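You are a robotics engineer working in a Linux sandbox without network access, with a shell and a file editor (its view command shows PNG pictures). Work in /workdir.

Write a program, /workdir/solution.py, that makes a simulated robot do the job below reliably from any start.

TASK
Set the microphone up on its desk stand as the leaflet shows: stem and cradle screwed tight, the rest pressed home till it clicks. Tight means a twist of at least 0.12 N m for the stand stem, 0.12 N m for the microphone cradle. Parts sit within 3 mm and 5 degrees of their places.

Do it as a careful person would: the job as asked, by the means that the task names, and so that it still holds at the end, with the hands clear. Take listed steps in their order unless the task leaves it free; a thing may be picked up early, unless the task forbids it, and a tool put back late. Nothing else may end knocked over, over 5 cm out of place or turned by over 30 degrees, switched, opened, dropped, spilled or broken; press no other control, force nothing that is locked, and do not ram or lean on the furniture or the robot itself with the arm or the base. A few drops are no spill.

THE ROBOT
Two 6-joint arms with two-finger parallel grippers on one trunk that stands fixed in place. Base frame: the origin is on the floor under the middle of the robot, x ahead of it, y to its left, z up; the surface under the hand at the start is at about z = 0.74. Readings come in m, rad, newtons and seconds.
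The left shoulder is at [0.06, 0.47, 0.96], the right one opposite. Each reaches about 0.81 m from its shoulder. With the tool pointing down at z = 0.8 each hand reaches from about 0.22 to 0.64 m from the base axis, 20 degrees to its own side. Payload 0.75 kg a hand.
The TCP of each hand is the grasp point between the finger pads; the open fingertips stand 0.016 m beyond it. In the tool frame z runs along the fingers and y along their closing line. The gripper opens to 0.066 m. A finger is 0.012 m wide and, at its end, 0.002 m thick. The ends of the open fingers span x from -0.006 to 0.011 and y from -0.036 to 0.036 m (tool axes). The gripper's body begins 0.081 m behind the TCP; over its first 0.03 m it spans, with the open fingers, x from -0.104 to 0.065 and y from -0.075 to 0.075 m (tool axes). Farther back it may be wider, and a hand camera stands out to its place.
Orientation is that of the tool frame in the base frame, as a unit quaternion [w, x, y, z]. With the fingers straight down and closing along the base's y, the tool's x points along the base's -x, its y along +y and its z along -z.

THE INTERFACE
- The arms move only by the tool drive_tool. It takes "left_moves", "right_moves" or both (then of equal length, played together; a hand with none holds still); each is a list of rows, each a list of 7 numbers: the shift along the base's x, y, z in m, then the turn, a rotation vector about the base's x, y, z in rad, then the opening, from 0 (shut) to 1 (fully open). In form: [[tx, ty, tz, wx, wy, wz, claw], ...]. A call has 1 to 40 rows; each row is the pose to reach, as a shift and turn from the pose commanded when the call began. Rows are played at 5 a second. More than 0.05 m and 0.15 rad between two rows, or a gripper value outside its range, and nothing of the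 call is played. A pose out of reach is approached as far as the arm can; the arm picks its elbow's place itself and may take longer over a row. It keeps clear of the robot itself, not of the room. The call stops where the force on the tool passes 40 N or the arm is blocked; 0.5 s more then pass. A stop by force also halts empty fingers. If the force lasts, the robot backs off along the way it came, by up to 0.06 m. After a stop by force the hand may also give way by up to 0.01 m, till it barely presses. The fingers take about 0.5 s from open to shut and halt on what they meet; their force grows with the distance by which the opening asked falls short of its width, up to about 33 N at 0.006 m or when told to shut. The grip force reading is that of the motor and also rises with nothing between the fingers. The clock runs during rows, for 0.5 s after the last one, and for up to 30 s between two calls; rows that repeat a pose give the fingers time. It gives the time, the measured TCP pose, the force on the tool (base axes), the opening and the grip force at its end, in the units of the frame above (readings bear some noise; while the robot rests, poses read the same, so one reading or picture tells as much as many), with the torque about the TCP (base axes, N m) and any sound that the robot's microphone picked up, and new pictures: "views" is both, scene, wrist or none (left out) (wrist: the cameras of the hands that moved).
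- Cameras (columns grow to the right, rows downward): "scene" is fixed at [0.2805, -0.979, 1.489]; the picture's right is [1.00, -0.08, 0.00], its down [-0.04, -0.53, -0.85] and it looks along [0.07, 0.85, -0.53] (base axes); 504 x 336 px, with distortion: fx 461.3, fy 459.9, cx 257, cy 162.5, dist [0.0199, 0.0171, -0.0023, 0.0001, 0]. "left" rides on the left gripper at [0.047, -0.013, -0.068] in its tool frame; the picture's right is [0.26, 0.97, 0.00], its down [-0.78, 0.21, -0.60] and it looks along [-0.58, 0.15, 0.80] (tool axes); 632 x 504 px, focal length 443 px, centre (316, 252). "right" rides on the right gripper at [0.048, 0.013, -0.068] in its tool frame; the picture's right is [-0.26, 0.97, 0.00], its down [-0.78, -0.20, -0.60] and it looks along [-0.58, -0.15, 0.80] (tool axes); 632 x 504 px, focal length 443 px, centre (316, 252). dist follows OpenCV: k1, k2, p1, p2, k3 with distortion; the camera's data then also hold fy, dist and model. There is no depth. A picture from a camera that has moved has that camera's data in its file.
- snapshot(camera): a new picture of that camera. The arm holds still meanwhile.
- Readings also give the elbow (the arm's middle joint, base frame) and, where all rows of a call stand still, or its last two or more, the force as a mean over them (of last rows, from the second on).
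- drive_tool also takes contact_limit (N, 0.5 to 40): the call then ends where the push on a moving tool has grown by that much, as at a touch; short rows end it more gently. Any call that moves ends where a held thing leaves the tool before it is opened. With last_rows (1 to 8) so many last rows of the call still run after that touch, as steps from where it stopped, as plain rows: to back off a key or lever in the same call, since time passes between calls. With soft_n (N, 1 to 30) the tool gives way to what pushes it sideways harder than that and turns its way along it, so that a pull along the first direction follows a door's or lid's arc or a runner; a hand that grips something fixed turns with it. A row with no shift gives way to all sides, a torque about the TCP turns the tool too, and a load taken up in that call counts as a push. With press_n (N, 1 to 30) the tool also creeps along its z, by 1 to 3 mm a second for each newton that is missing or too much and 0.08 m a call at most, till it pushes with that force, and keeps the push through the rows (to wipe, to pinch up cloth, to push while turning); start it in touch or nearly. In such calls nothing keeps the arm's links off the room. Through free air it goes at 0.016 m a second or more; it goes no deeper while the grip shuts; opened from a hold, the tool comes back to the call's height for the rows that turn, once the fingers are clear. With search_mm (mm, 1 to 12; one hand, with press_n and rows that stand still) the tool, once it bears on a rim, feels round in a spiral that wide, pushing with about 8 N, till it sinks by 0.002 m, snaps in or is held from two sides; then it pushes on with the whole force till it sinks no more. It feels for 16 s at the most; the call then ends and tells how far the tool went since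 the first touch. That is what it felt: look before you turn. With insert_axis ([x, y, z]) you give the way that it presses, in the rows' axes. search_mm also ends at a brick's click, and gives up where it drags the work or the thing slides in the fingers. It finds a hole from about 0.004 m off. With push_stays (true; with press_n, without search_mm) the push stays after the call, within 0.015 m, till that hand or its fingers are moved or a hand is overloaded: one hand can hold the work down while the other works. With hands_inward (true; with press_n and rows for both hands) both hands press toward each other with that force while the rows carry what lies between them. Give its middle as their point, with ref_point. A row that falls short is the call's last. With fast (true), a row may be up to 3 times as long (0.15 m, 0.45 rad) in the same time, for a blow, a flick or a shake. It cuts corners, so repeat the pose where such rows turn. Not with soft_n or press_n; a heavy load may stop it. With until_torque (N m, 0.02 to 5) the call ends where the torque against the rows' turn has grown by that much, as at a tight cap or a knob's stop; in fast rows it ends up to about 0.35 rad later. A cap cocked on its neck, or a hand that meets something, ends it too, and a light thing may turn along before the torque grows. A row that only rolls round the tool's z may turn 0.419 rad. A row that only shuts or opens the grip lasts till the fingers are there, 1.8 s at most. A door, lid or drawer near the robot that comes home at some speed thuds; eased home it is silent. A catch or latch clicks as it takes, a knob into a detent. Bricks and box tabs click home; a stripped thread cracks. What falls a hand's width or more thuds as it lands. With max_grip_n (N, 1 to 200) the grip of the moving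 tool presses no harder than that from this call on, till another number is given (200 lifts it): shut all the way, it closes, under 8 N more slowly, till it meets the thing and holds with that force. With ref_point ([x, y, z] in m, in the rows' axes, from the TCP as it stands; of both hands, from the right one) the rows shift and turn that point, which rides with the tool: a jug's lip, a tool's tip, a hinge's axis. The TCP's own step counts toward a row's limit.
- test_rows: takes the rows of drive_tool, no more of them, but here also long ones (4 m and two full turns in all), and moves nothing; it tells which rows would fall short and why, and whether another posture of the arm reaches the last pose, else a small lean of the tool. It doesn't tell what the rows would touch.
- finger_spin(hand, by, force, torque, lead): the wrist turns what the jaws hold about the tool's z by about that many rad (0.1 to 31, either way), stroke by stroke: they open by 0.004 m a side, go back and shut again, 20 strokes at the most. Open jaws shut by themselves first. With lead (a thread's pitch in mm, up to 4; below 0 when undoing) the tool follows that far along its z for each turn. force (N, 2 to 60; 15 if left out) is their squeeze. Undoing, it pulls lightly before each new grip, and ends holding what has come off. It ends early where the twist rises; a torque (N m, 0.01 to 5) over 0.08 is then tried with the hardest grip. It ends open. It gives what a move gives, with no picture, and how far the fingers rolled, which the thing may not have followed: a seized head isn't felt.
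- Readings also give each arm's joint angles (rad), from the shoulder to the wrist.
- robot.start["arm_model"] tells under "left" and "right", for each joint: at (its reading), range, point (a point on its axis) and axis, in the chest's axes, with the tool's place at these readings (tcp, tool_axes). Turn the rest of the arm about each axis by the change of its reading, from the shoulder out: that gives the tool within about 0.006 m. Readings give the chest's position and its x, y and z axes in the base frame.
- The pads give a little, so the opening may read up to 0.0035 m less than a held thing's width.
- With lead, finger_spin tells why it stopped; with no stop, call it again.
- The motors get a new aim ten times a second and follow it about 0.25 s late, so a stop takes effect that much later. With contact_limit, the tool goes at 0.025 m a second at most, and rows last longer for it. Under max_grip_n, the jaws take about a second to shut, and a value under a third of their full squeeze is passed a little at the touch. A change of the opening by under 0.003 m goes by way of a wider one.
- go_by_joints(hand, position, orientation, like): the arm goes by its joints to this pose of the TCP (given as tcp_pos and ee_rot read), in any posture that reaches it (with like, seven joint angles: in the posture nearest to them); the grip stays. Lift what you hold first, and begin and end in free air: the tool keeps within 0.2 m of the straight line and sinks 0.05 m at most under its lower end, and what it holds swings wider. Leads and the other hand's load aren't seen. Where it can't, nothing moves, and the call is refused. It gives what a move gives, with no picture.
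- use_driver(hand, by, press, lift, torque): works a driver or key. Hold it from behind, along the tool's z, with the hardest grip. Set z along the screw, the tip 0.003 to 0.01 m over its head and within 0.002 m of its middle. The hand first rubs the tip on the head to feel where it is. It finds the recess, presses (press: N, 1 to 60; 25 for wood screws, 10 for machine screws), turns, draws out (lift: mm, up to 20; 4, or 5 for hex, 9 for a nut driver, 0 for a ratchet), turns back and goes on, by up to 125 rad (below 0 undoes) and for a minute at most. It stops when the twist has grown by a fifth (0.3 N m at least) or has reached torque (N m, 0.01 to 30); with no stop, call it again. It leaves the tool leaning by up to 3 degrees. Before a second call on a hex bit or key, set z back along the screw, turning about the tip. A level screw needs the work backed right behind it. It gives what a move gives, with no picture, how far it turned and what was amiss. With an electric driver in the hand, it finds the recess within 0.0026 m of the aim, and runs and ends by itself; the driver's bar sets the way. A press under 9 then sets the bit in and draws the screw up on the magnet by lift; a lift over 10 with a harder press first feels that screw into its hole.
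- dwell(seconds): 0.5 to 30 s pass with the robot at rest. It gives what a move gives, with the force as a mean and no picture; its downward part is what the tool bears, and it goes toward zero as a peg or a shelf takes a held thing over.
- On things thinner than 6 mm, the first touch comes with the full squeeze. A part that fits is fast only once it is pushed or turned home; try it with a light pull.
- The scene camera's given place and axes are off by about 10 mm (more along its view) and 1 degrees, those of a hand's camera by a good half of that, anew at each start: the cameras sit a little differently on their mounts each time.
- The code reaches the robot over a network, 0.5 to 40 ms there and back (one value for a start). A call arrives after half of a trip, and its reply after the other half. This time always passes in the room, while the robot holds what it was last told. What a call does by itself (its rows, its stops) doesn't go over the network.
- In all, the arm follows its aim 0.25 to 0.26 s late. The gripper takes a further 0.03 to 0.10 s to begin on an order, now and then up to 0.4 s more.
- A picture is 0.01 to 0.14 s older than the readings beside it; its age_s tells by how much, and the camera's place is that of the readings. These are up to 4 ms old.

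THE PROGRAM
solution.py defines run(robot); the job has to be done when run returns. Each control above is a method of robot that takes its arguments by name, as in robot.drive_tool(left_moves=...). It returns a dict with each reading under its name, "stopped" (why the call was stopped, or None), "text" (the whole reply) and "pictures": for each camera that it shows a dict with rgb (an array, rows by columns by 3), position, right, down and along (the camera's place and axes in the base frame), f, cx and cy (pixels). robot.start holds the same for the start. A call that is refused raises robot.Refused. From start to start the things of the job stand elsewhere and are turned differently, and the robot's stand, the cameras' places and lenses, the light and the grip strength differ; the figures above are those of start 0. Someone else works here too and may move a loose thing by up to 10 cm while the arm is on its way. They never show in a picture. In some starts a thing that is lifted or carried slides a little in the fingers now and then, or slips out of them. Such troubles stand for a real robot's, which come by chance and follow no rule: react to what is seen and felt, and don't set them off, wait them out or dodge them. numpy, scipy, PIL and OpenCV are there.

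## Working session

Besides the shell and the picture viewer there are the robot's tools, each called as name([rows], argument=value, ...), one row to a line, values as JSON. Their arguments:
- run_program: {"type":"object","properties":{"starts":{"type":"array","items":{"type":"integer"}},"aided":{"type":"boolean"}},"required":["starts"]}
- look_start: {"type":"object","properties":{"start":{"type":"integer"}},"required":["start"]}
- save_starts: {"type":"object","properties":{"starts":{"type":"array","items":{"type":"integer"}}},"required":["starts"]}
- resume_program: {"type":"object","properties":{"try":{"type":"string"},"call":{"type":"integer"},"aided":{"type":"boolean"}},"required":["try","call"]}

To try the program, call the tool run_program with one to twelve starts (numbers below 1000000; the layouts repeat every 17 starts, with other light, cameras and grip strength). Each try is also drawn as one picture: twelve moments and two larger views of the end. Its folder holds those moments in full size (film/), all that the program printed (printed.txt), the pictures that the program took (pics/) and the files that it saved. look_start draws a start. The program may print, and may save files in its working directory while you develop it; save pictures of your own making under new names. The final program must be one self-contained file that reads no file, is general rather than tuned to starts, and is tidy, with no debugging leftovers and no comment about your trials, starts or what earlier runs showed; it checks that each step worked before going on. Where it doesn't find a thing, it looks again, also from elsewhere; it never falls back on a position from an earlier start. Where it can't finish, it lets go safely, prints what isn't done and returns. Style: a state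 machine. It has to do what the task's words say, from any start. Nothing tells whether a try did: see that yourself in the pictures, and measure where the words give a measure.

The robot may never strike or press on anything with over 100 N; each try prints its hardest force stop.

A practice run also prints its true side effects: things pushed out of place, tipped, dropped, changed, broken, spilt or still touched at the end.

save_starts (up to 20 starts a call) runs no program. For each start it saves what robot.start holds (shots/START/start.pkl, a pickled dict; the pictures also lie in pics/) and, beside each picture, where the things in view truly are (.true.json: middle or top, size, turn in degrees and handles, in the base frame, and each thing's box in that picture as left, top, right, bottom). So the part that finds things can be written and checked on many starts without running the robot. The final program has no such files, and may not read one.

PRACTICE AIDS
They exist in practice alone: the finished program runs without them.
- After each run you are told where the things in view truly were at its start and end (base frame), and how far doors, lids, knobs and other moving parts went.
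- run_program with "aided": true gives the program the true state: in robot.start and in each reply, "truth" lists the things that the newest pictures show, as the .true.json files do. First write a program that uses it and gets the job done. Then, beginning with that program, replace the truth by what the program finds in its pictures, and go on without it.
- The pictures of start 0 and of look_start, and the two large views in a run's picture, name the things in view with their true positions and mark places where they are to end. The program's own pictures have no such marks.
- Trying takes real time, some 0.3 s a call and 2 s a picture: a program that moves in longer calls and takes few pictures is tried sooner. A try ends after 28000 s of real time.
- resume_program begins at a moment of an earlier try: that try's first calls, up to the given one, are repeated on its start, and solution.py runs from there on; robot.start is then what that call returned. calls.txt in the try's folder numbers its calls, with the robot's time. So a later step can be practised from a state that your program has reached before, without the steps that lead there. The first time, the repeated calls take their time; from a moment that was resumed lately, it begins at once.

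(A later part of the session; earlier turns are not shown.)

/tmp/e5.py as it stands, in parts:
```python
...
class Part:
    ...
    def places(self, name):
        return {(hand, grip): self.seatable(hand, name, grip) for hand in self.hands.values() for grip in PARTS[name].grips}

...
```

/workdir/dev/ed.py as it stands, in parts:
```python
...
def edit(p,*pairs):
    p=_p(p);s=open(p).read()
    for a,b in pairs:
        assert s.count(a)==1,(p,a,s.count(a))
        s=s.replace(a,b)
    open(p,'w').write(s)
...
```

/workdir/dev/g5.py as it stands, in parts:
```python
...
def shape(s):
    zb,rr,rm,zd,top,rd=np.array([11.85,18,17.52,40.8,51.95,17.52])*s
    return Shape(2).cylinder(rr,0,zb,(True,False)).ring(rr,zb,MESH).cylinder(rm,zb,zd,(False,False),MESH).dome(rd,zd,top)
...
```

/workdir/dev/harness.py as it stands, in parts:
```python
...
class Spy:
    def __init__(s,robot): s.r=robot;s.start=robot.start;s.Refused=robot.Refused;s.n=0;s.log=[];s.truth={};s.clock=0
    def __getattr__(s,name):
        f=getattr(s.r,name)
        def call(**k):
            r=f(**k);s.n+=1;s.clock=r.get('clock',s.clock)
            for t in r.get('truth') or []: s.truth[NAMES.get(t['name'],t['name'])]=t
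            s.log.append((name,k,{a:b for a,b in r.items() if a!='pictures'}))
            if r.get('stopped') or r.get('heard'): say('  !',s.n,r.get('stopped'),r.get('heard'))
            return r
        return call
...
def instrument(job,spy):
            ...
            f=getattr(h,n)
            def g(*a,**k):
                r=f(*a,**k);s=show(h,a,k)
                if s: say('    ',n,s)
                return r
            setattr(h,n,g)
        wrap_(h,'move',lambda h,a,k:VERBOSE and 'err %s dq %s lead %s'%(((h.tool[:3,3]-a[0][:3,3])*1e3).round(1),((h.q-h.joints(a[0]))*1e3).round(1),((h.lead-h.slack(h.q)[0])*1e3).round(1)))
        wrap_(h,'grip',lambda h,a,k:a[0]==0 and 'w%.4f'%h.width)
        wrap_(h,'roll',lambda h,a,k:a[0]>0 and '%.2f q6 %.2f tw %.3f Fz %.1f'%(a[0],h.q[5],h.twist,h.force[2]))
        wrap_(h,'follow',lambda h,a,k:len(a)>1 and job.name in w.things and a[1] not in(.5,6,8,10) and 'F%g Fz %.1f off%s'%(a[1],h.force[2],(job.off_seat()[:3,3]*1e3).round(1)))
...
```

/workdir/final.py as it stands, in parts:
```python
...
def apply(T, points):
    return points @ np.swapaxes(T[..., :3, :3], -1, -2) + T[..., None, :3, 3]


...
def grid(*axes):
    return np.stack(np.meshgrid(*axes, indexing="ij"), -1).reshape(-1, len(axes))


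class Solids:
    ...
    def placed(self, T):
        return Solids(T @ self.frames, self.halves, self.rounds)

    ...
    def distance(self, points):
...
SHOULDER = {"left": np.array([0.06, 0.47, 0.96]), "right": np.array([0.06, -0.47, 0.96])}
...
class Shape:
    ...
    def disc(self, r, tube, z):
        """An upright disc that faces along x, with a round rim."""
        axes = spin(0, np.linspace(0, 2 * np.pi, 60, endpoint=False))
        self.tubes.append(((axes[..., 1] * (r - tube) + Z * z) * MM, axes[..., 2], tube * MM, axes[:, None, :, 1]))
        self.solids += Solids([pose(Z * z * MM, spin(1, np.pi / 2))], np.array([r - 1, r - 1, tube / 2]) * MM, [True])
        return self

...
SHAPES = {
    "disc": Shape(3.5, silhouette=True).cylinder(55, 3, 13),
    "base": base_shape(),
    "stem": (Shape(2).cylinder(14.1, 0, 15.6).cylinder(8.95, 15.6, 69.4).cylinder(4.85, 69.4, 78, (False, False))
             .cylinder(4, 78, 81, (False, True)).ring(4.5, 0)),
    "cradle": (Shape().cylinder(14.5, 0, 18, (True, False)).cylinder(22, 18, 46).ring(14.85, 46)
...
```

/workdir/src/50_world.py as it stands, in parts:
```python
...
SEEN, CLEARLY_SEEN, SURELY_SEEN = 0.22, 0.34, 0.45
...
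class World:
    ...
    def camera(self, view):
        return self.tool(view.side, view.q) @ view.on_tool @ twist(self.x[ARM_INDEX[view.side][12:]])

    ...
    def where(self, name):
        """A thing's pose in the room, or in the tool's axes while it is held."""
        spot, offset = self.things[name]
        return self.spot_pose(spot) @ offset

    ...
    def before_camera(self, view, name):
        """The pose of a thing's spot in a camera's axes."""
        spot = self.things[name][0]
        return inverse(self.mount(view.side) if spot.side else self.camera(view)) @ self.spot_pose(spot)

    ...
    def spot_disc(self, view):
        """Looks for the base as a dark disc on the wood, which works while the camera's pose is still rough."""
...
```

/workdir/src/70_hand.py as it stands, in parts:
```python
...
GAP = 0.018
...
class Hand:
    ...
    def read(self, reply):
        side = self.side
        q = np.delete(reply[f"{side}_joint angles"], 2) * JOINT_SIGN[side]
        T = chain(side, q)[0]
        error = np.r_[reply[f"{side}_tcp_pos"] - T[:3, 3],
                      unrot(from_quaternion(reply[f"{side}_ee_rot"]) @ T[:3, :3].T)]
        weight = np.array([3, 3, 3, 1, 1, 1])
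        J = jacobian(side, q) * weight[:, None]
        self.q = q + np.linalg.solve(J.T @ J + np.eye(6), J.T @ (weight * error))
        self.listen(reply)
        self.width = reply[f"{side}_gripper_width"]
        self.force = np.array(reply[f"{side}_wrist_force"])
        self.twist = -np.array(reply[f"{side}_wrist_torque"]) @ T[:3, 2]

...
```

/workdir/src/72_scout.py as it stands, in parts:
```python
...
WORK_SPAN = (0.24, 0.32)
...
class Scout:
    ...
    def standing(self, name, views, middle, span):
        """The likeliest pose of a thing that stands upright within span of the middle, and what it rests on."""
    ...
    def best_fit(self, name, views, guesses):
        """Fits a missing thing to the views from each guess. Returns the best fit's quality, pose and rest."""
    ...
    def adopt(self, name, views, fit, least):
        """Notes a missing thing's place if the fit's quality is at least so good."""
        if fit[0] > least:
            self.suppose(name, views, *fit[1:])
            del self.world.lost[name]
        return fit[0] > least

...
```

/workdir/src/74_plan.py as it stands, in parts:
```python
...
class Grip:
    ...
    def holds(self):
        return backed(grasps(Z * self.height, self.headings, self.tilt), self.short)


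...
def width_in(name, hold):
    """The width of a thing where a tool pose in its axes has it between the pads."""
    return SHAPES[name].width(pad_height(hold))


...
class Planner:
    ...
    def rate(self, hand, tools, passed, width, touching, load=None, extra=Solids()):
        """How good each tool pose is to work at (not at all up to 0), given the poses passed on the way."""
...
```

```bash
cd /workdir; cat src/80_job.py
```

```text
# ---------------------------------------------------------------- the job

LOOSE, ENTERED, FAST, CHECKED = "not put on", "put on but not fast", "fast but not checked", "done"
STIFF_TWIST, TIGHT_TWIST, AMPLE_TWIST = 0.09, 0.19, 0.36
MOST_TROUBLES = 12


class Job:
    """The state machine. Each state is a method that returns the next state; the last returns None."""

    def __init__(self, robot):
        self.robot, self.world = robot, World()
        self.room = Room(self.world)
        self.hands = {side: Hand(robot, side, self.world, self.room) for side in ("right", "left")}
        for side, hand in self.hands.items():
            self.world.add(View(side, robot.start["pictures"][side], hand.q, hand.width))
        self.scout = Scout(self.world, self.room, self.hands)
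        self.planner = Planner(self.world, self.room, self.hands)
        self.stage = dict.fromkeys(PARTS, LOOSE)
        self.name = self.hand = self.lie = self.missing = None
        self.stiff, self.troubles_in_hand, self.misses = False, 0, []
        self.presses, self.has_clicked = 0, False
        self.troubles = dict.fromkeys([None, *PARTS], 0)

    def run(self):
        state = self.survey
        while state:
            try:
                state = state()
            except Exception as trouble:
                print("Trouble:", trouble)
                self.missing = getattr(trouble, "missing", self.missing)
                self.troubles[self.name] += getattr(trouble, "weight", 1)
                state = self.recover if self.troubles[self.name] < 2 * MOST_TROUBLES else self.finish

    # ---- helpers

    @property
    def part(self):
        return PARTS[self.name]

    @property
    def opening(self):
        """How far the fingers open to let go of the held part."""
        return min(FULL_OPENING, self.hand.width + 0.031)

    def seat(self):
        return self.world.where("base") @ self.part.seat

    def off_seat(self, q=None):
        """The part's pose in the axes of its seat; if it is held, also for another posture of the arm."""
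        T, side = self.world.where(self.name), self.world.held_by(self.name)
        if side:
            T = self.world.tool(side, self.hands[side].q if q is None else q) @ T
        return inverse(self.seat()) @ T

    def is_on(self, highest=None):
        """Whether the part is over its seat, and past the rim or else not over a given height."""
        *across, height = self.off_seat()[:3, 3]
        highest = highest or (self.part.entry + self.part.inside) / 2 - 0.3 * MM
        return np.hypot(*across) < 7 * MM and -4 * MM < height < highest

    def over_seat(self, height):
        """The pose that the held part is to have at a height over its seat."""
        return self.seat() @ pose(height * Z) @ self.lie

    def aim(self, height):
        return self.over_seat(height) @ inverse(self.world.where(self.name))

    def reach_for(self, hand, name, hold, opening, distance=BACK_OFF):
        """Brings the open fingers round a thing, looking at it from close by first."""
        hand.grip(opening)
        hand.travel(hand.joints(hand.eased(standing_off(self.world.where(name) @ hold, distance)), np.zeros(6)))
        view = self.scout.glance(hand, name)
        least = CLEARLY_SEEN - 0.03 * (1 + self.troubles[self.name])
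        if self.world.rest(name) == ON_TABLE and (self.world.shows([view], name) or 0) < least:
            raise Missing(name)
        hand.move(hand.eased(backed(self.world.where(name) @ hold, distance / 2)))
        hand.settle(self.world.where(name) @ hold, PAD, within=2 * MM)

    def close_on(self, hand, name, hold):
        """Looks once more, centres the fingers and grips."""
        self.scout.glance(hand, name)
        hand.settle(self.world.where(name) @ hold, PAD)
        hand.grip(0)
        if not -0.0045 < hand.width - width_in(name, hold) < 0.002:
            raise Trouble(f"the fingers did not close on the {name}")

    def line_up(self, offset):
        """Brings the held part to just over the rim, at an offset from the middle."""
        self.lie[:3, 3] = offset
        for _ in range(3):
            self.hand.settle(self.aim(self.part.entry + 4 * MM), self.world.where(self.name)[:3, 3], 0.8 * MM, 0.004)
            self.scout.glance(self.hand, self.name, "base")
            if np.linalg.norm((self.off_seat()[:3, 3] - offset)[:2]) < 1.2 * MM:
                break

    def take_over(self, hand):
        """Notes that the part now goes with the hand."""
        self.hand, self.troubles_in_hand, self.misses, hand.clicked = hand, 0, [], False
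        self.world.put(self.name, inverse(hand.tool) @ self.world.where(self.name), IN_HAND, hand.side)

    def let_go(self):
        """Leaves the part on the stand."""
        hand, height = self.hand, np.clip(self.off_seat()[2, 3], 0, self.part.entry)
        hand.push(0.5)
        self.world.put(self.name, self.seat() @ pose(height * Z, self.lie[:3, :3]), ON_STAND)
        hand.grip(self.opening)
        hand.back_off(self.part.back_off)

    def set_down(self):
        """Lowers the held part on to a free spot of the table till it bears, and leaves it there."""
        world, hand = self.world, self.scout.use(self.hand)
        T = self.planner.put_down(hand, self.name)
        hand.travel(hand.joints(shifted(T, SET_DOWN_FROM * Z) @ inverse(world.where(self.name)), np.zeros(6)))
        world.refit(hand.view(), self.name)
        hand.clicked = False
        hand.lower(shifted(T, -0.015 * Z), 3)
        hand.push(0.5)
        world.put(self.name, shifted(T, (hand.tool @ world.where(self.name) - T)[:3, 3] * [1, 1, 0]),
                  ON_TABLE if lean_of(T) < 0.1 else FALLEN, spread=2)
        hand.grip(hand.width + GAP)
        hand.back_off(BACK_OFF)

    # ---- states

    def survey(self):
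        self.scout.survey()
        return self.choose

    def choose(self):
        """Picks the next step from what is done and what is in hand."""
        self.name = next((name for name, stage in self.stage.items() if stage != CHECKED), None)
        if not self.name or self.troubles[self.name] > MOST_TROUBLES:
            return self.finish
        if self.world.lost:
            return self.find
        if self.world.held_by(self.name):
            return self.carry if self.troubles_in_hand < 3 else self.regrip
        stage = self.stage[self.name]
        if stage == FAST:
            return self.check
        if self.part.turning_height and self.planner.upright_ease(self.world.where("base")) < 0.2 * (stage == LOOSE):
            return self.draw_base_near
        return self.screw if stage == ENTERED and self.part.turning_height else self.pick

    def find(self):
        for name in sorted(self.world.lost, key=lambda name: name != "base"):
            self.scout.find(name)
        if self.world.rest(self.name) != ON_STAND:
            self.stage[self.name] = LOOSE
        elif self.stage[self.name] == LOOSE and self.is_on():
            self.stage[self.name] = ENTERED
        return self.choose

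    def draw_base_near(self):
        """Slides the base a little, so that an upright hand reaches over it."""
        world, shift = self.world, self.planner.base_shift()
        hand, hold = self.planner.drag(shift)
        opening = width_in("base", hold) + GAP
        self.reach_for(self.scout.use(hand), "base", hold, opening)
        self.close_on(hand, "base", hold)
        start = hand.tool
        hand.settle(shifted(start, shift), step=0.004, within=1.5 * MM)
        for name in ["base"] + [self.name] * (world.rest(self.name) == ON_STAND):
            world.renew(name, hand.tool @ inverse(start) @ world.where(name))
        hand.grip(opening)
        hand.back_off(BACK_OFF)
        self.scout.glance(hand, "base")
        return self.choose

    def pick(self):
        hand, hold = self.planner.pick(self.name)
        opening = opening_for(self.name, hold, lean_of(self.world.where(self.name)) > 0.5)
        self.reach_for(self.scout.use(hand), self.name, hold, opening)
        self.close_on(hand, self.name, hold)
        self.take_over(hand)
        if self.stage[self.name] == ENTERED:
            self.lie = pose(R=spin(2, yaw_of(self.off_seat())))
            return self.press
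        hand.move(shifted(hand.tool, LIFT * Z), step=0.006)
        self.scout.glance(hand, self.name)
        return self.carry

    def regrip(self):
        """Gives up a hold with which the part does not go on."""
        return self.hand_over if self.name == "shield" and self.troubles_in_hand < 5 else self.put_down

    def put_down(self):
        """Puts the part down in order to take it up in a better way."""
        self.troubles[self.name] += 1
        self.set_down()
        return self.choose

    def hand_over(self):
        giver, opening = self.hand, self.opening
        taker = self.room.other_hand(giver.side)
        if not (plan := self.planner.hand_over(giver, taker, self.name)):
            return self.put_down
        posture, hold = plan
        giver.travel(posture)
        self.scout.glance(giver, self.name)
        held = self.world.things[self.name]
        self.world.put(self.name, giver.tool @ self.world.where(self.name), HELD_OUT)
        try:
            self.reach_for(taker, self.name, hold, opening_for(self.name, hold))
            self.close_on(taker, self.name, hold)
        except Exception as trouble:
            self.world.things[self.name] = held
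            raise Trouble(f"the {self.name} was not handed over: {trouble}")
        giver.grip(opening)
        self.take_over(taker)
        giver.back_off(BACK_OFF)
        self.scout.glance(taker, self.name)
        self.troubles[self.name] += 1
        return self.choose

    def carry(self):
        """Brings the held part over its partner."""
        hand, part = self.hand, self.part
        self.lie = self.planner.place(hand, self.name)
        if self.lie is None:
            return self.regrip
        mouth = apply(self.seat(), grid([-0.012, 0.012], [-0.012, 0.012], part.entry + np.array([-0.02, -0.01, 0])))
        self.scout.peek(self.scout.use(hand), self.aim(part.entry + HOVER), "base", mouth)
        hand.travel(hand.joints(self.aim(part.entry + HOVER)))
        self.scout.glance(hand, self.name, "base")
        return self.enter

    def enter(self):
        """Lowers the held part past its partner's rim, and tries again close by where it meets the rim."""
        hand, part = self.hand, self.part
        hand.clicked, drifts = False, []
        for _ in range(8):
            if self.planner.place(hand, self.name) is None:
                raise Trouble(f"the {self.name} has slid in the fingers")
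            eye = (inverse(self.seat()) @ hand.tool @ self.world.mount(hand.side))[:3, 3]
            offset = likeliest_hole([self.off_seat(q)[:3, 3] for q in self.misses], eye)
            offset = offset - sum(drifts) / (len(drifts) + 1)
            self.line_up(offset)
            for q in hand.lower(self.over_seat(part.inside - 2 * MM), 5 if part.turning_height else 3)[:1]:
                self.misses.append(q)
                drifts.append((self.off_seat(q)[:3, 3] - offset) * [1, 1, 0])
            self.world.put(self.name, self.world.where(self.name), IN_HAND, hand.side)
            self.scout.glance(hand, self.name, "base")
            if self.is_on():
                self.stage[self.name], self.lie[:2, 3] = ENTERED, self.off_seat()[:2, 3] / 2
                self.presses, self.has_clicked = 0, False
                return self.start_thread if part.turning_height else self.press
            hand.move(shifted(hand.tool, max(0.004, part.entry + 0.004 - self.off_seat()[2, 3]) * Z))
        raise Trouble(f"the {self.name} does not go on")

    def start_thread(self):
        """Gives the part its first bit of a turn, so that it stays on when let go."""
        hand, turns = self.hand, pose(R=spin(2, -0.07 * np.arange(9)))
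        tools = self.over_seat(self.off_seat()[2, 3]) @ turns @ inverse(self.world.where(self.name))
        passed = backed(tools), backed(tools, BACK_OFF / 2)
        good = self.planner.rate(hand, tools, passed, self.opening, (self.name,)) > 0.15
        count = max(1, np.argmin(np.r_[good & within_range(hand.joints(tools)), False]))
        hand.follow(hand.joints(tools[:count]), 4)
        self.lie, self.stiff = self.lie @ turns[count - 1], False
        self.let_go()
        return self.choose

    def screw(self):
        """Turns the part down stroke by stroke with an upright hand, till it is tight."""
        stroke = self.planner.stroke(self.name)
        if not stroke:
            return self.draw_base_near
        hand, first, last, way_in = stroke
        width = SHAPES[self.name].width(self.part.turning_height)
        opening = min(width + GAP, FULL_OPENING)

        def hold(roll):
            T = self.world.where(self.name)
            q = self.planner.upright_posture(hand, self.name, T) + [0, 0, 0, 0, 0, roll]
            return inverse(T) @ self.world.tool(hand.side, q) @ pose(-1.5 * MM * X)

        self.reach_for(self.scout.use(hand), self.name, hold(way_in), opening, HIGH_BACK_OFF)
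        for _ in range(int(45 / (last - first))):
            hand.roll(first - hand.q[5], 0.3)
            self.scout.glance(hand, self.name, "base")
            if not self.is_on(self.part.entry + 2 * MM):
                raise Missing(self.name)
            hand.settle(self.world.where(self.name) @ hold(first), PAD)
            hand.grip(0)
            if abs(hand.width - width) > 0.0045:
                raise Trouble(f"the fingers did not close on the {self.name}")
            if not self.stiff:
                hand.push(8)
                self.stiff = bool(hand.roll(last - first, 0.1, until_torque=0.1)["stopped"])
            tight = self.stiff and self.tighten(hand, last + 0.1)
            hand.push(0.5)
            hand.grip(opening)
            if tight:
                self.stage[self.name] = FAST
                hand.roll(way_in - hand.q[5], 0.3)
                hand.back_off(HIGH_BACK_OFF)
                return self.check
        raise Trouble(f"the {self.name} does not come tight")

    def tighten(self, hand, last):
        """Twists on in small steps up to the last roll, pressing the base to the table. Returns whether it is tight."""
        hand.push(10)
        twists = [0, 0]
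        while hand.q[5] < last:
            hand.roll(0.025 if twists[-1] > TIGHT_TWIST else 0.05, 0.1, hold=3)
            twists.append(hand.twist)
            if twists[-1] > AMPLE_TWIST or sum(twist > TIGHT_TWIST for twist in twists) >= 14:
                return True
            if len(twists) > 7 and np.mean(twists[-4:]) < STIFF_TWIST:
                self.stiff = False
                break
        return False

    def press(self):
        """Pushes the part down till it clicks."""
        hand = self.hand
        hand.lower(self.over_seat(-0.008), 9 + 4 * min(self.presses, 2))
        hand.push(6)
        if not hand.clicked:
            self.scout.glance(hand, self.name, "base")
            if not self.is_on():
                self.stage[self.name] = LOOSE
                raise Trouble(f"the {self.name} has missed its place")
        self.let_go()
        self.presses, self.has_clicked = self.presses + 1, self.has_clicked or hand.clicked
        if not self.has_clicked and self.presses < 3:
            raise Trouble(f"the {self.name} did not click")
        self.stage[self.name] = FAST
        return self.check

    def check(self):
        """Looks whether the part sits in its place."""
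        self.scout.inspect(self.name)
        if not self.is_on(2.5 * MM) or lean_of(self.off_seat()) > 0.07:
            self.stage[self.name] = ENTERED
            raise Trouble(f"the {self.name} is not in its place")
        self.world.fix(self.name, "base", self.part.seat)
        self.stage[self.name] = CHECKED
        return self.choose

    def recover(self):
        """Gets the hands clear after a failed step and notes what has gone missing."""
        world, name = self.world, self.name
        if name is None:
            return self.survey
        for hand in sorted(self.hands.values(), key=lambda hand: bool(hand.load)):
            if hand.load:
                hand.grip(0)
            if hand.has_dropped:
                place = (hand.tool @ hand.load[1])[:3, 3]
                world.lose(name, np.r_[place[:2], TABLE])
                self.stage[name] = LOOSE
            if not hand.load:
                hand.clear_out()
            elif self.stage[name] == ENTERED:
                self.let_go()
            else:
                self.troubles_in_hand += 1
                hand.withdraw(0.03 * Z)
        doubtful = [self.missing]
        if world.rest(name) != ON_STAND:
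            doubtful.append(name)
        elif self.missing in ("base", name):
            doubtful = ["base", name]
        for thing in doubtful:
            if thing in world.things and not world.held_by(thing):
                world.lose(thing, world.where(thing)[:3, 3])
        self.missing = None
        return self.choose

    def finish(self):
        """Puts down what is still held, takes the hands away and tells how the job stands."""
        for hand in sorted(self.hands.values(), key=lambda hand: not hand.load):
            steps = [self.set_down, hand.lower_load, hand.clear_out] if hand.load else []
            for step in steps + [lambda: self.scout.park(hand)]:
                try:
                    step()
                except Exception as trouble:
                    print("Trouble:", trouble)
        left = [f"the {name} is {stage}" for name, stage in self.stage.items() if stage != CHECKED]
        print("Not done: " + "; ".join(left) + "." if left else "The microphone is set up.")


def run(robot):
    Job(robot).run()
```

```bash
cd /workdir; cat src/72_scout.py; sed -n 180,190p src/50_world.py; echo ...; sed -n 150,170p src/60_room.py; echo ...; sed -n 290,307p src/74_plan.py
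```

```text
# ---------------------------------------------------------------- finding the things

WORK_MIDDLE = np.array([0.46, 0.0, TABLE])
WORK_SPAN = (0.24, 0.32)


def turned(step, end=2 * np.pi):
    return pose(R=spin(2, np.arange(0, end, step)))


class Scout:
    """Chooses where to look from, and finds the things."""

    def __init__(self, world, room, hands):
        self.world, self.room, self.hands = world, room, hands
        self.random = np.random.default_rng(2)

    def park(self, hand):
        side = np.sign(SHOULDER[hand.side][1])
        goal = hand.joints(pose((0.26, 0.48 * side, TABLE + 0.37), pointing(-0.9 * side, 0.2)), np.zeros(6))
        if np.abs(goal - hand.q).max() > 0.1:
            hand.travel(goal)

    def use(self, hand):
        """Gets the other hand out of the way."""
        self.park(self.room.other_hand(hand.side))
        return hand

    def overviews(self, hand, aim, ranges, count=4000):
        """Clear postures from which the camera looks down at about the aim."""
        toward = aim - SHOULDER[hand.side]
        heading = np.arctan2(toward[1], toward[0]) + self.random.uniform(-1.3, 1.3, count)
        along = pointing(heading, self.random.uniform(0.15, 0.85, count))[..., 2]
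        R = pointing(heading, np.arccos(-along[:, 2]), self.random.uniform(-1.1, 1.1, count))
        R = R @ spin(2, yaw_of(self.world.mount(hand.side)))
        distance = self.random.uniform(*ranges, (count, 1))
        eyes = aim + self.random.normal(size=(count, 3)) * [0.2, 0.2, 0] * distance - along * distance
        Q = hand.joints(pose(eyes, R) @ inverse(self.world.mount(hand.side)), np.zeros(6))[eyes[:, 0] > 0.2]
        Q = Q[within_range(Q) & (Q[:, 4] > 0.35) & (np.abs(Q[:, 3]) < 1.3) & (Q[:, 2] > 0.55)][:600]
        return Q[self.room.clearance(hand.side, Q, hand.width, hand.load, extra=self.room.unsure()) > 0.025]

    def tour(self, hand, aim, cells, seen, count, ranges):
        """Takes pictures of the aim from unlike postures, covering the cells that were seen least."""
        if not hand.load and hand.claw < 1:
            hand.grip(FULL_OPENING)
        Q = self.overviews(hand, aim, ranges)
        if not len(Q):
            return []
        tools = self.world.tool(hand.side, Q)
        covered = hand.sees(tools, cells)
        centred = hand.sees(tools, aim + grid([-0.05, 0.05], [-0.05, 0.05], [0.01])).mean(1)
        views, weight = [], [2, 2, 1.5, 1.5, 1.5, 0.7]
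        for _ in range(count):
            earlier = np.array([view.q for view in self.world.views[-20:] if view.side == hand.side] + [hand.q])
            unlike = np.linalg.norm((Q[:, None] - earlier) * weight, axis=2)
            gain = covered @ 0.5 ** seen / (0.5 ** seen).sum()
            best = np.argmax(2 * gain + 0.5 * np.minimum(unlike.min(1), 1.6) - 0.12 * unlike[:, -1] + 2 * centred)
            hand.travel(Q[best])
            views.append(hand.view())
            seen += covered[best]
        return views

    def survey(self):
        """Looks the table over with both hands, corrects the arms' readings and finds the things."""
        world = self.world
        world.forget()
        aim, views = WORK_MIDDLE, []
        offsets = grid(*(np.linspace(-s, s, 9) for s in WORK_SPAN), [0.03])
        seen = np.zeros(len(offsets))
        for hand in self.hands.values():
            self.use(hand)
            own = []
            for count in (2, 5):
                own += self.tour(hand, aim, aim * [0, 1, 0] + WORK_MIDDLE + offsets, seen, count, (0.34, 0.52))
                discs = [(world.camera(view) @ disc.T)[:3, 3] for view in views + own if (disc := world.spot_disc(view))]
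                aim = np.r_[np.median(discs, 0)[:2], TABLE] if discs else aim
            if not world.fit_mount(own):
                raise Trouble(f"the {hand.side} camera does not show its fingers")
            views += own
        agreed = world.anchor(views)
        if min(sum(view.side == side for view in agreed) for side in self.hands) < 4:
            raise Missing("base")
        place = world.where("base")[:3, 3]
        del world.things["base"]
        world.put("base", world.search(SHAPES["base"], views, turned(0.1), place[None])[0], spread=FRESH)
        world.observe(views)
        middle = WORK_MIDDLE + place * Y
        for name in ("shield", "cradle", "grille", "body", "stem"):
            world.lost[name] = middle, dict.fromkeys([name] + ["holder"] * (name == "shield"), pose())
            self.adopt(name, views, self.best_fit(name, views, [self.standing(name, views, middle, WORK_SPAN)]), CLEARLY_SEEN)
        world.observe(views, (3,))
        self.room.map_clutter(views)

    def standing(self, name, views, middle, span):
        """The likeliest pose of a thing that stands upright within span of the middle, and what it rests on."""
        world = self.world
        rough = SHAPES[{"shield": "rod", "base": "disc"}.get(name, name)]
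        T, = world.search(rough, views, pose()[None], world.free_places(middle, span, 0.004))
        if rough is not SHAPES[name]:
            turns = turned(0.05)
            if name == "shield":
                turns = pose(R=spin(2, yaw_of(world.where("base")) - np.pi / 2)) @ turned(0.05, np.pi)
            T, = world.search(SHAPES[name], views, turns, T[:3, 3] + grid(*[[-0.002, 0, 0.002]] * 2, [0]))
        return T, ON_TABLE if T[2, 3] == TABLE else FALLEN

    def guesses(self, name, views, middle, span):
        """The ways in which a missing thing may have come to rest: upright, in its holder, on the stand or fallen."""
        world, shape = self.world, SHAPES[name]
        yield self.standing(name, views, middle, span)
        if name == "shield" and "holder" in world.things:
            yield world.where("holder"), ON_STAND
        if name in PARTS and "base" in world.things and PARTS[name].partner in world.group("base"):
            heights = grid([0], [0], np.arange(0, PARTS[name].entry + 0.003, 0.002))
            yield world.search(shape, views, world.where("base")[None] @ PARTS[name].seat, heights)[0], ON_STAND
        for pitch in FALLEN_PITCHES.get(name, ()):
            stances = turned(0.26 if pitch < np.pi else 7) @ shape.stance(pitch)
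            for T in world.search(shape, views, stances, world.free_places(middle, span, 0.006), 5, 6):
                yield world.polish(shape, views, T, self.random), FALLEN

    def best_fit(self, name, views, guesses):
        """Fits a missing thing to the views from each guess. Returns the best fit's quality, pose and rest."""
        world, fits = self.world, []
        known = dict(world.things)
        for T, rest in guesses:
            self.suppose(name, views, T, rest)
            T = world.where(name)
            fits.append(((world.shows(views, name) or 0) - 0.08 * self.room.is_cluttered(name, T), T, rest))
            world.things = dict(known)
        world.observe(views, (4,))
        return max(fits, key=lambda fit: fit[0])

    def suppose(self, name, views, T, rest):
        world = self.world
        world.put(name, T, rest, spread=FRESH if rest == ON_TABLE else 4)
        for other, offset in world.lost[name][1].items():
            if rest == ON_TABLE or name == "base":
                world.fix(other, name, offset)
        world.observe(views, (5, 4))

    def adopt(self, name, views, fit, least):
        """Notes a missing thing's place if the fit's quality is at least so good."""
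        if fit[0] > least:
            self.suppose(name, views, *fit[1:])
            del self.world.lost[name]
        return fit[0] > least

    def look_round(self, name, aim, span, count, ranges, turn=0):
        """Takes pictures of the table about an aim and fits a missing thing to them. Returns the views and the fit."""
        hands = sorted(self.hands.values(), key=lambda hand: (bool(hand.load), np.linalg.norm(SHOULDER[hand.side] - aim)))
        cells = aim + grid(*[np.linspace(-span, span, 7)] * 2, [0.03])
        views = self.tour(self.use(hands[turn]), aim, cells, np.zeros(len(cells)), count, ranges)
        if not views:
            return views, (0,)
        self.world.observe(views)
        return views, self.best_fit(name, views, self.guesses(name, views, aim, (span, span)))

    def find(self, name):
        """Looks for a missing thing, from farther afield each time, and checks from close by what looks like it."""
        middle = np.r_[self.world.lost[name][0][:2], TABLE]
        for attempt, span in enumerate((0.15, 0.22, 0.35)):
            views, fit = self.look_round(name, middle, span, 3 + attempt, (0.3 + 0.03 * attempt, 0.48), attempt % 2)
            if fit[0] > SEEN:
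                place = SHAPES[name].middle(fit[1])
                self.world.lost[name] = np.r_[place[:2], self.world.lost[name][0][2]], self.world.lost[name][1]
                if fit[0] < SURELY_SEEN or fit[2] == FALLEN:
                    near = 0.18 + SHAPES[name].height / 2
                    close, check = self.look_round(name, np.r_[place[:2], TABLE], 0.036, 3, (near, near + 0.1))
                    views, fit = views + close, check if close else fit
                if self.adopt(name, views, fit, (SEEN + CLEARLY_SEEN) / 2):
                    return self.room.map_clutter(views)
        raise NotFound(f"the {name} cannot be found")

    def inspect(self, name):
        """Looks at a part on the stand from two sides, and whether the things about are still in their places."""
        world, T = self.world, self.world.where(name)
        hand = min(self.hands.values(), key=lambda hand: np.linalg.norm(hand.tool[:3, 3] - T[:3, 3]))
        points = np.vstack([T[:3, 3] + grid([0], [0], [0, 0.05]), apply(world.where("base"), grid([-0.04, 0.06], [-0.04, 0.04], [0.01]))])
        views = self.tour(hand, points[:3].mean(0), points, np.zeros(len(points)), 2, (0.24, 0.34))
        if not views:
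            raise Trouble(f"the {name} cannot be looked at")
        on_base = inverse(world.where("base")) @ T
        on_base[:2, 3] = PARTS[name].seat[:2, 3]
        self.fit(views[0], "base")
        world.renew(name, world.where("base") @ on_base)
        self.fit(views[0], name)
        world.observe(views, (4, 3))
        if (world.shows(views, name) or 0) < SEEN:
            raise Missing(name)
        for other in set(world.things) - {"holder", name, *world.group("base")}:
            if (world.shows(views, other) or 1) < SEEN / 2:
                world.lose(other, world.where(other)[:3, 3])

    def peek(self, hand, T, name, points):
        """Looks past the load at points of a thing, from a clear pose near to a tool pose."""
        shift = self.random.normal(size=(3000, 3)) * self.random.uniform(0, 0.06, (3000, 1))
        pitch, yaw = self.random.uniform(-0.1, 0.7, 3000), self.random.normal(size=3000) * 0.15
        tools = pose(T[:3, 3] + shift, spin(2, yaw) @ T[:3, :3] @ spin(1, pitch))
        Q = hand.joints(tools, hand.joints(T, np.zeros(6)))
        steep = np.minimum(unit((tools @ self.world.mount(hand.side))[:, :3, 3] - points.mean(0))[:, 2], 0.8)
        score = hand.sees(tools, points).mean(1) + 1.2 * steep
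        score -= 3 * np.linalg.norm(shift, axis=1) + 0.4 * np.hypot(pitch, yaw)
        best = np.argsort(np.where(within_range(Q) & (Q[:, 2] > 0.5), -score, 9))[:400]
        clear = self.room.clearance(hand.side, Q[best], hand.width, hand.load) > 0.015
        if not clear.any():
            raise Trouble(f"the {name} cannot be looked at")
        hand.travel(Q[best[clear][0]])
        self.glance(hand, name, hand.load[0])

    def glance(self, hand, *names):
        """Takes a close picture and fits a thing to it, and the others named if they are in view."""
        view = hand.view()
        self.fit(view, *names)
        return view

    def fit(self, view, *names):
        for name in names:
            if (name == names[0] or self.world.in_view(view, name)) and not self.world.refit(view, name):
                raise Missing(name)
        spot = self.things[name][0]
        return inverse(self.mount(view.side) if spot.side else self.camera(view)) @ self.spot_pose(spot)

    def edges(self, view, name, T):
        """The edges that a thing's group shows when its spot is at T before the camera, in the spot's axes."""
        mount, group = self.mount(view.side), self.group(name)
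        solids = {other: SHAPES[other].solids.placed((T if other in group else self.before_camera(view, other)) @ offset)
                  for other, (spot, offset) in self.things.items() if spot.side in (None, view.side)}
        edges = []
        for member, offset in group.items():
            points, tangents, kinds = SHAPES[member].outline(inverse(T @ offset)[:3, 3])
...
        forearm = points[:, 4:5] + np.linspace(0.15, 1, 6)[:, None] * (points[:, 2:3] - points[:, 4:5])
        centres = apply(world.stand(side), np.concatenate([apply(T, balls[:, :3]), forearm], 1))
        radii, is_load = np.r_[balls[:, 3], [0.036] * 6], np.r_[is_load, [False] * 6]
        may_touch = is_load | np.r_[balls[:, 2] > -0.05, [False] * 6]
        distance = centres[..., 2] - TABLE
        if "table" in touching:
            distance[:, may_touch] = np.where(is_load, 1, radii + 0.005 + 2 * (distance - radii))[:, may_touch]
        away = [*touching, load and load[0]]
        touched = [name for name in world.things if name not in touching or name == away[-1]]
        for solids, which in ((world.solids(away) + ROBOT_BODY + extra, slice(None)),
                              (world.solids(touched), ~may_touch)):
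            some = centres[:, which]
            distance[:, which] = np.minimum(distance[:, which], solids.distance(some.reshape(-1, 3)).reshape(some.shape[:2]))
        out[good] = (np.minimum(distance, self.to_clutter(centres) + 0.01 * may_touch) - radii).min(1)
        return out

    def detours(self, side, ends, count):
        """Random postures about the way between two, most of them higher and nearer to the shoulder."""
        world, random = self.world, self.random
        along = np.clip(random.uniform(-0.3, 1.3, (count, 1)), 0, 1)
        Q = ends[0] + along * (ends[1] - ends[0])
...
                       for x, radius in ((0, 0.055), (0.06, 0.016)) for part in (0.25, 0.5, 0.75, 1)], 0)
        easy = self.upright_ease(shifted(T, shifts))
        score = np.minimum(easy, 0.6) + 15 * np.minimum(free, 0.02) - 4 * length - 40 * np.maximum(length - 0.04, 0)
        score[(easy < 0.15) | (free < 0.004)] = -np.inf
        if not np.isfinite(score.max()):
            raise Trouble("the base cannot be brought within reach")
        return shifts[score.argmax()]

    def drag(self, shift):
        """The best hand and grasp on the base's socket for shifting the base."""
        holds = np.vstack([grasps(SOCKET, HEADINGS[::18], tilt) for tilt in (0.1, 0.35, 0.6, 0.85)])
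        tools = self.world.where("base") @ holds
        passed = standing_off(tools), shifted(tools, shift), shifted(backed(tools), shift)
        scores = {hand: self.rate(hand, tools, passed, width_in("base", holds[0]) + GAP, ("base",)) for hand in self.hands.values()}
        hand = max(scores, key=lambda hand: scores[hand].max())
        if scores[hand].max() <= 0:
            raise Trouble("no hand can take hold of the base")
        return hand, holds[scores[hand].argmax()]
```

```bash
cd /workdir; cat > /tmp/e1.py <<'EOF'
exec(open('/workdir/dev/ed.py').read())
edit('70_hand.py',('''        self.force = np.array(reply[f"{side}_wrist_force"])\n''',''))
edit('72_scout.py',
('''                discs = [(world.camera(view) @ disc.T)[:3, 3] for view in views + own if (disc := world.spot_disc(view))]
''','''                discs = [(world.camera(view) @ disc.T)[:3, 3]
                         for view in views + own if (disc := world.spot_disc(view))]
'''),
('''            self.adopt(name, views, self.best_fit(name, views, [self.standing(name, views, middle, WORK_SPAN)]), CLEARLY_SEEN)
''','''            fit = self.best_fit(name, views, [self.standing(name, views, middle, WORK_SPAN)])
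            self.adopt(name, views, fit, CLEARLY_SEEN)
'''),
('''        hands = sorted(self.hands.values(), key=lambda hand: (bool(hand.load), np.linalg.norm(SHOULDER[hand.side] - aim)))
''','''        hands = sorted(self.hands.values(),
                       key=lambda hand: (bool(hand.load), np.linalg.norm(SHOULDER[hand.side] - aim)))
'''),
('''        points = np.vstack([T[:3, 3] + grid([0], [0], [0, 0.05]), apply(world.where("base"), grid([-0.04, 0.06], [-0.04, 0.04], [0.01]))])
''','''        points = np.vstack([T[:3, 3] + grid([0], [0], [0, 0.05]),
                            apply(world.where("base"), grid([-0.04, 0.06], [-0.04, 0.04], [0.01]))])
'''))
edit('50_world.py',
('''        solids = {other: SHAPES[other].solids.placed((T if other in group else self.before_camera(view, other)) @ offset)
                  for other, (spot, offset) in self.things.items() if spot.side in (None, view.side)}
''','''        places = {other: (T if other in group else self.before_camera(view, other)) @ offset
                  for other, (spot, offset) in self.things.items() if spot.side in (None, view.side)}
        solids = {other: SHAPES[other].solids.placed(place) for other, place in places.items()}
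'''))
edit('60_room.py',
('''            distance[:, which] = np.minimum(distance[:, which], solids.distance(some.reshape(-1, 3)).reshape(some.shape[:2]))
''','''            to_solids = solids.distance(some.reshape(-1, 3)).reshape(some.shape[:2])
            distance[:, which] = np.minimum(distance[:, which], to_solids)
'''))
edit('74_plan.py',
('''        scores = {hand: self.rate(hand, tools, passed, width_in("base", holds[0]) + GAP, ("base",)) for hand in self.hands.values()}
''','''        opening = width_in("base", holds[0]) + GAP
        scores = {hand: self.rate(hand, tools, passed, opening, ("base",)) for hand in self.hands.values()}
'''))
s=open('/workdir/dev/harness.py').read()
s=s.replace("h.force[2]","spy.fz(h.side)")
s=s.replace("    def __getattr__(s,name):","    def fz(s,side): return next(r[side+'_wrist_force'][2] for _,_,r in s.log[::-1] if side+'_wrist_force' in r)\n    def __getattr__(s,name):")
open('/workdir/dev/harness.py','w').write(s)
EOF
python /tmp/e1.py; grep -n '\.force' src/*.py dev/fake.py dev/z*.py | head; ./mk.sh; awk 'length>120 {print FILENAME": "FNR": "length}' src/*.py; export OMP_NUM_THREADS=1 OPENBLAS_NUM_THREADS=1; time python dev/fake.py 'range(0,17,4)' '[0]' 2>&1 | tail -20
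```

```text
0 0 OK 552s cpu 14s free 6 at press body ['g', 'press', 'lower'] stroke l 2.9; hand_over shield
4 0 OK 528s cpu 12s free 6 at press body ['g', 'press', 'lower'] stroke r 2.9; hand_over shield
8 0 OK 529s cpu 12s free 6 at press body ['g', 'press', 'lower'] stroke l 2.9; hand_over shield
12 0 OK 550s cpu 11s free 6 at press body ['g', 'press', 'lower'] stroke l 2.9; hand_over shield
16 0 OK 560s cpu 12s free 3 at screw stem ['use', 'park', 'travel'] draw_base_near stem; stroke r 2.6; hand_over shield
real	1m3.331s
user	1m0.382s
sys	0m0.978s
```

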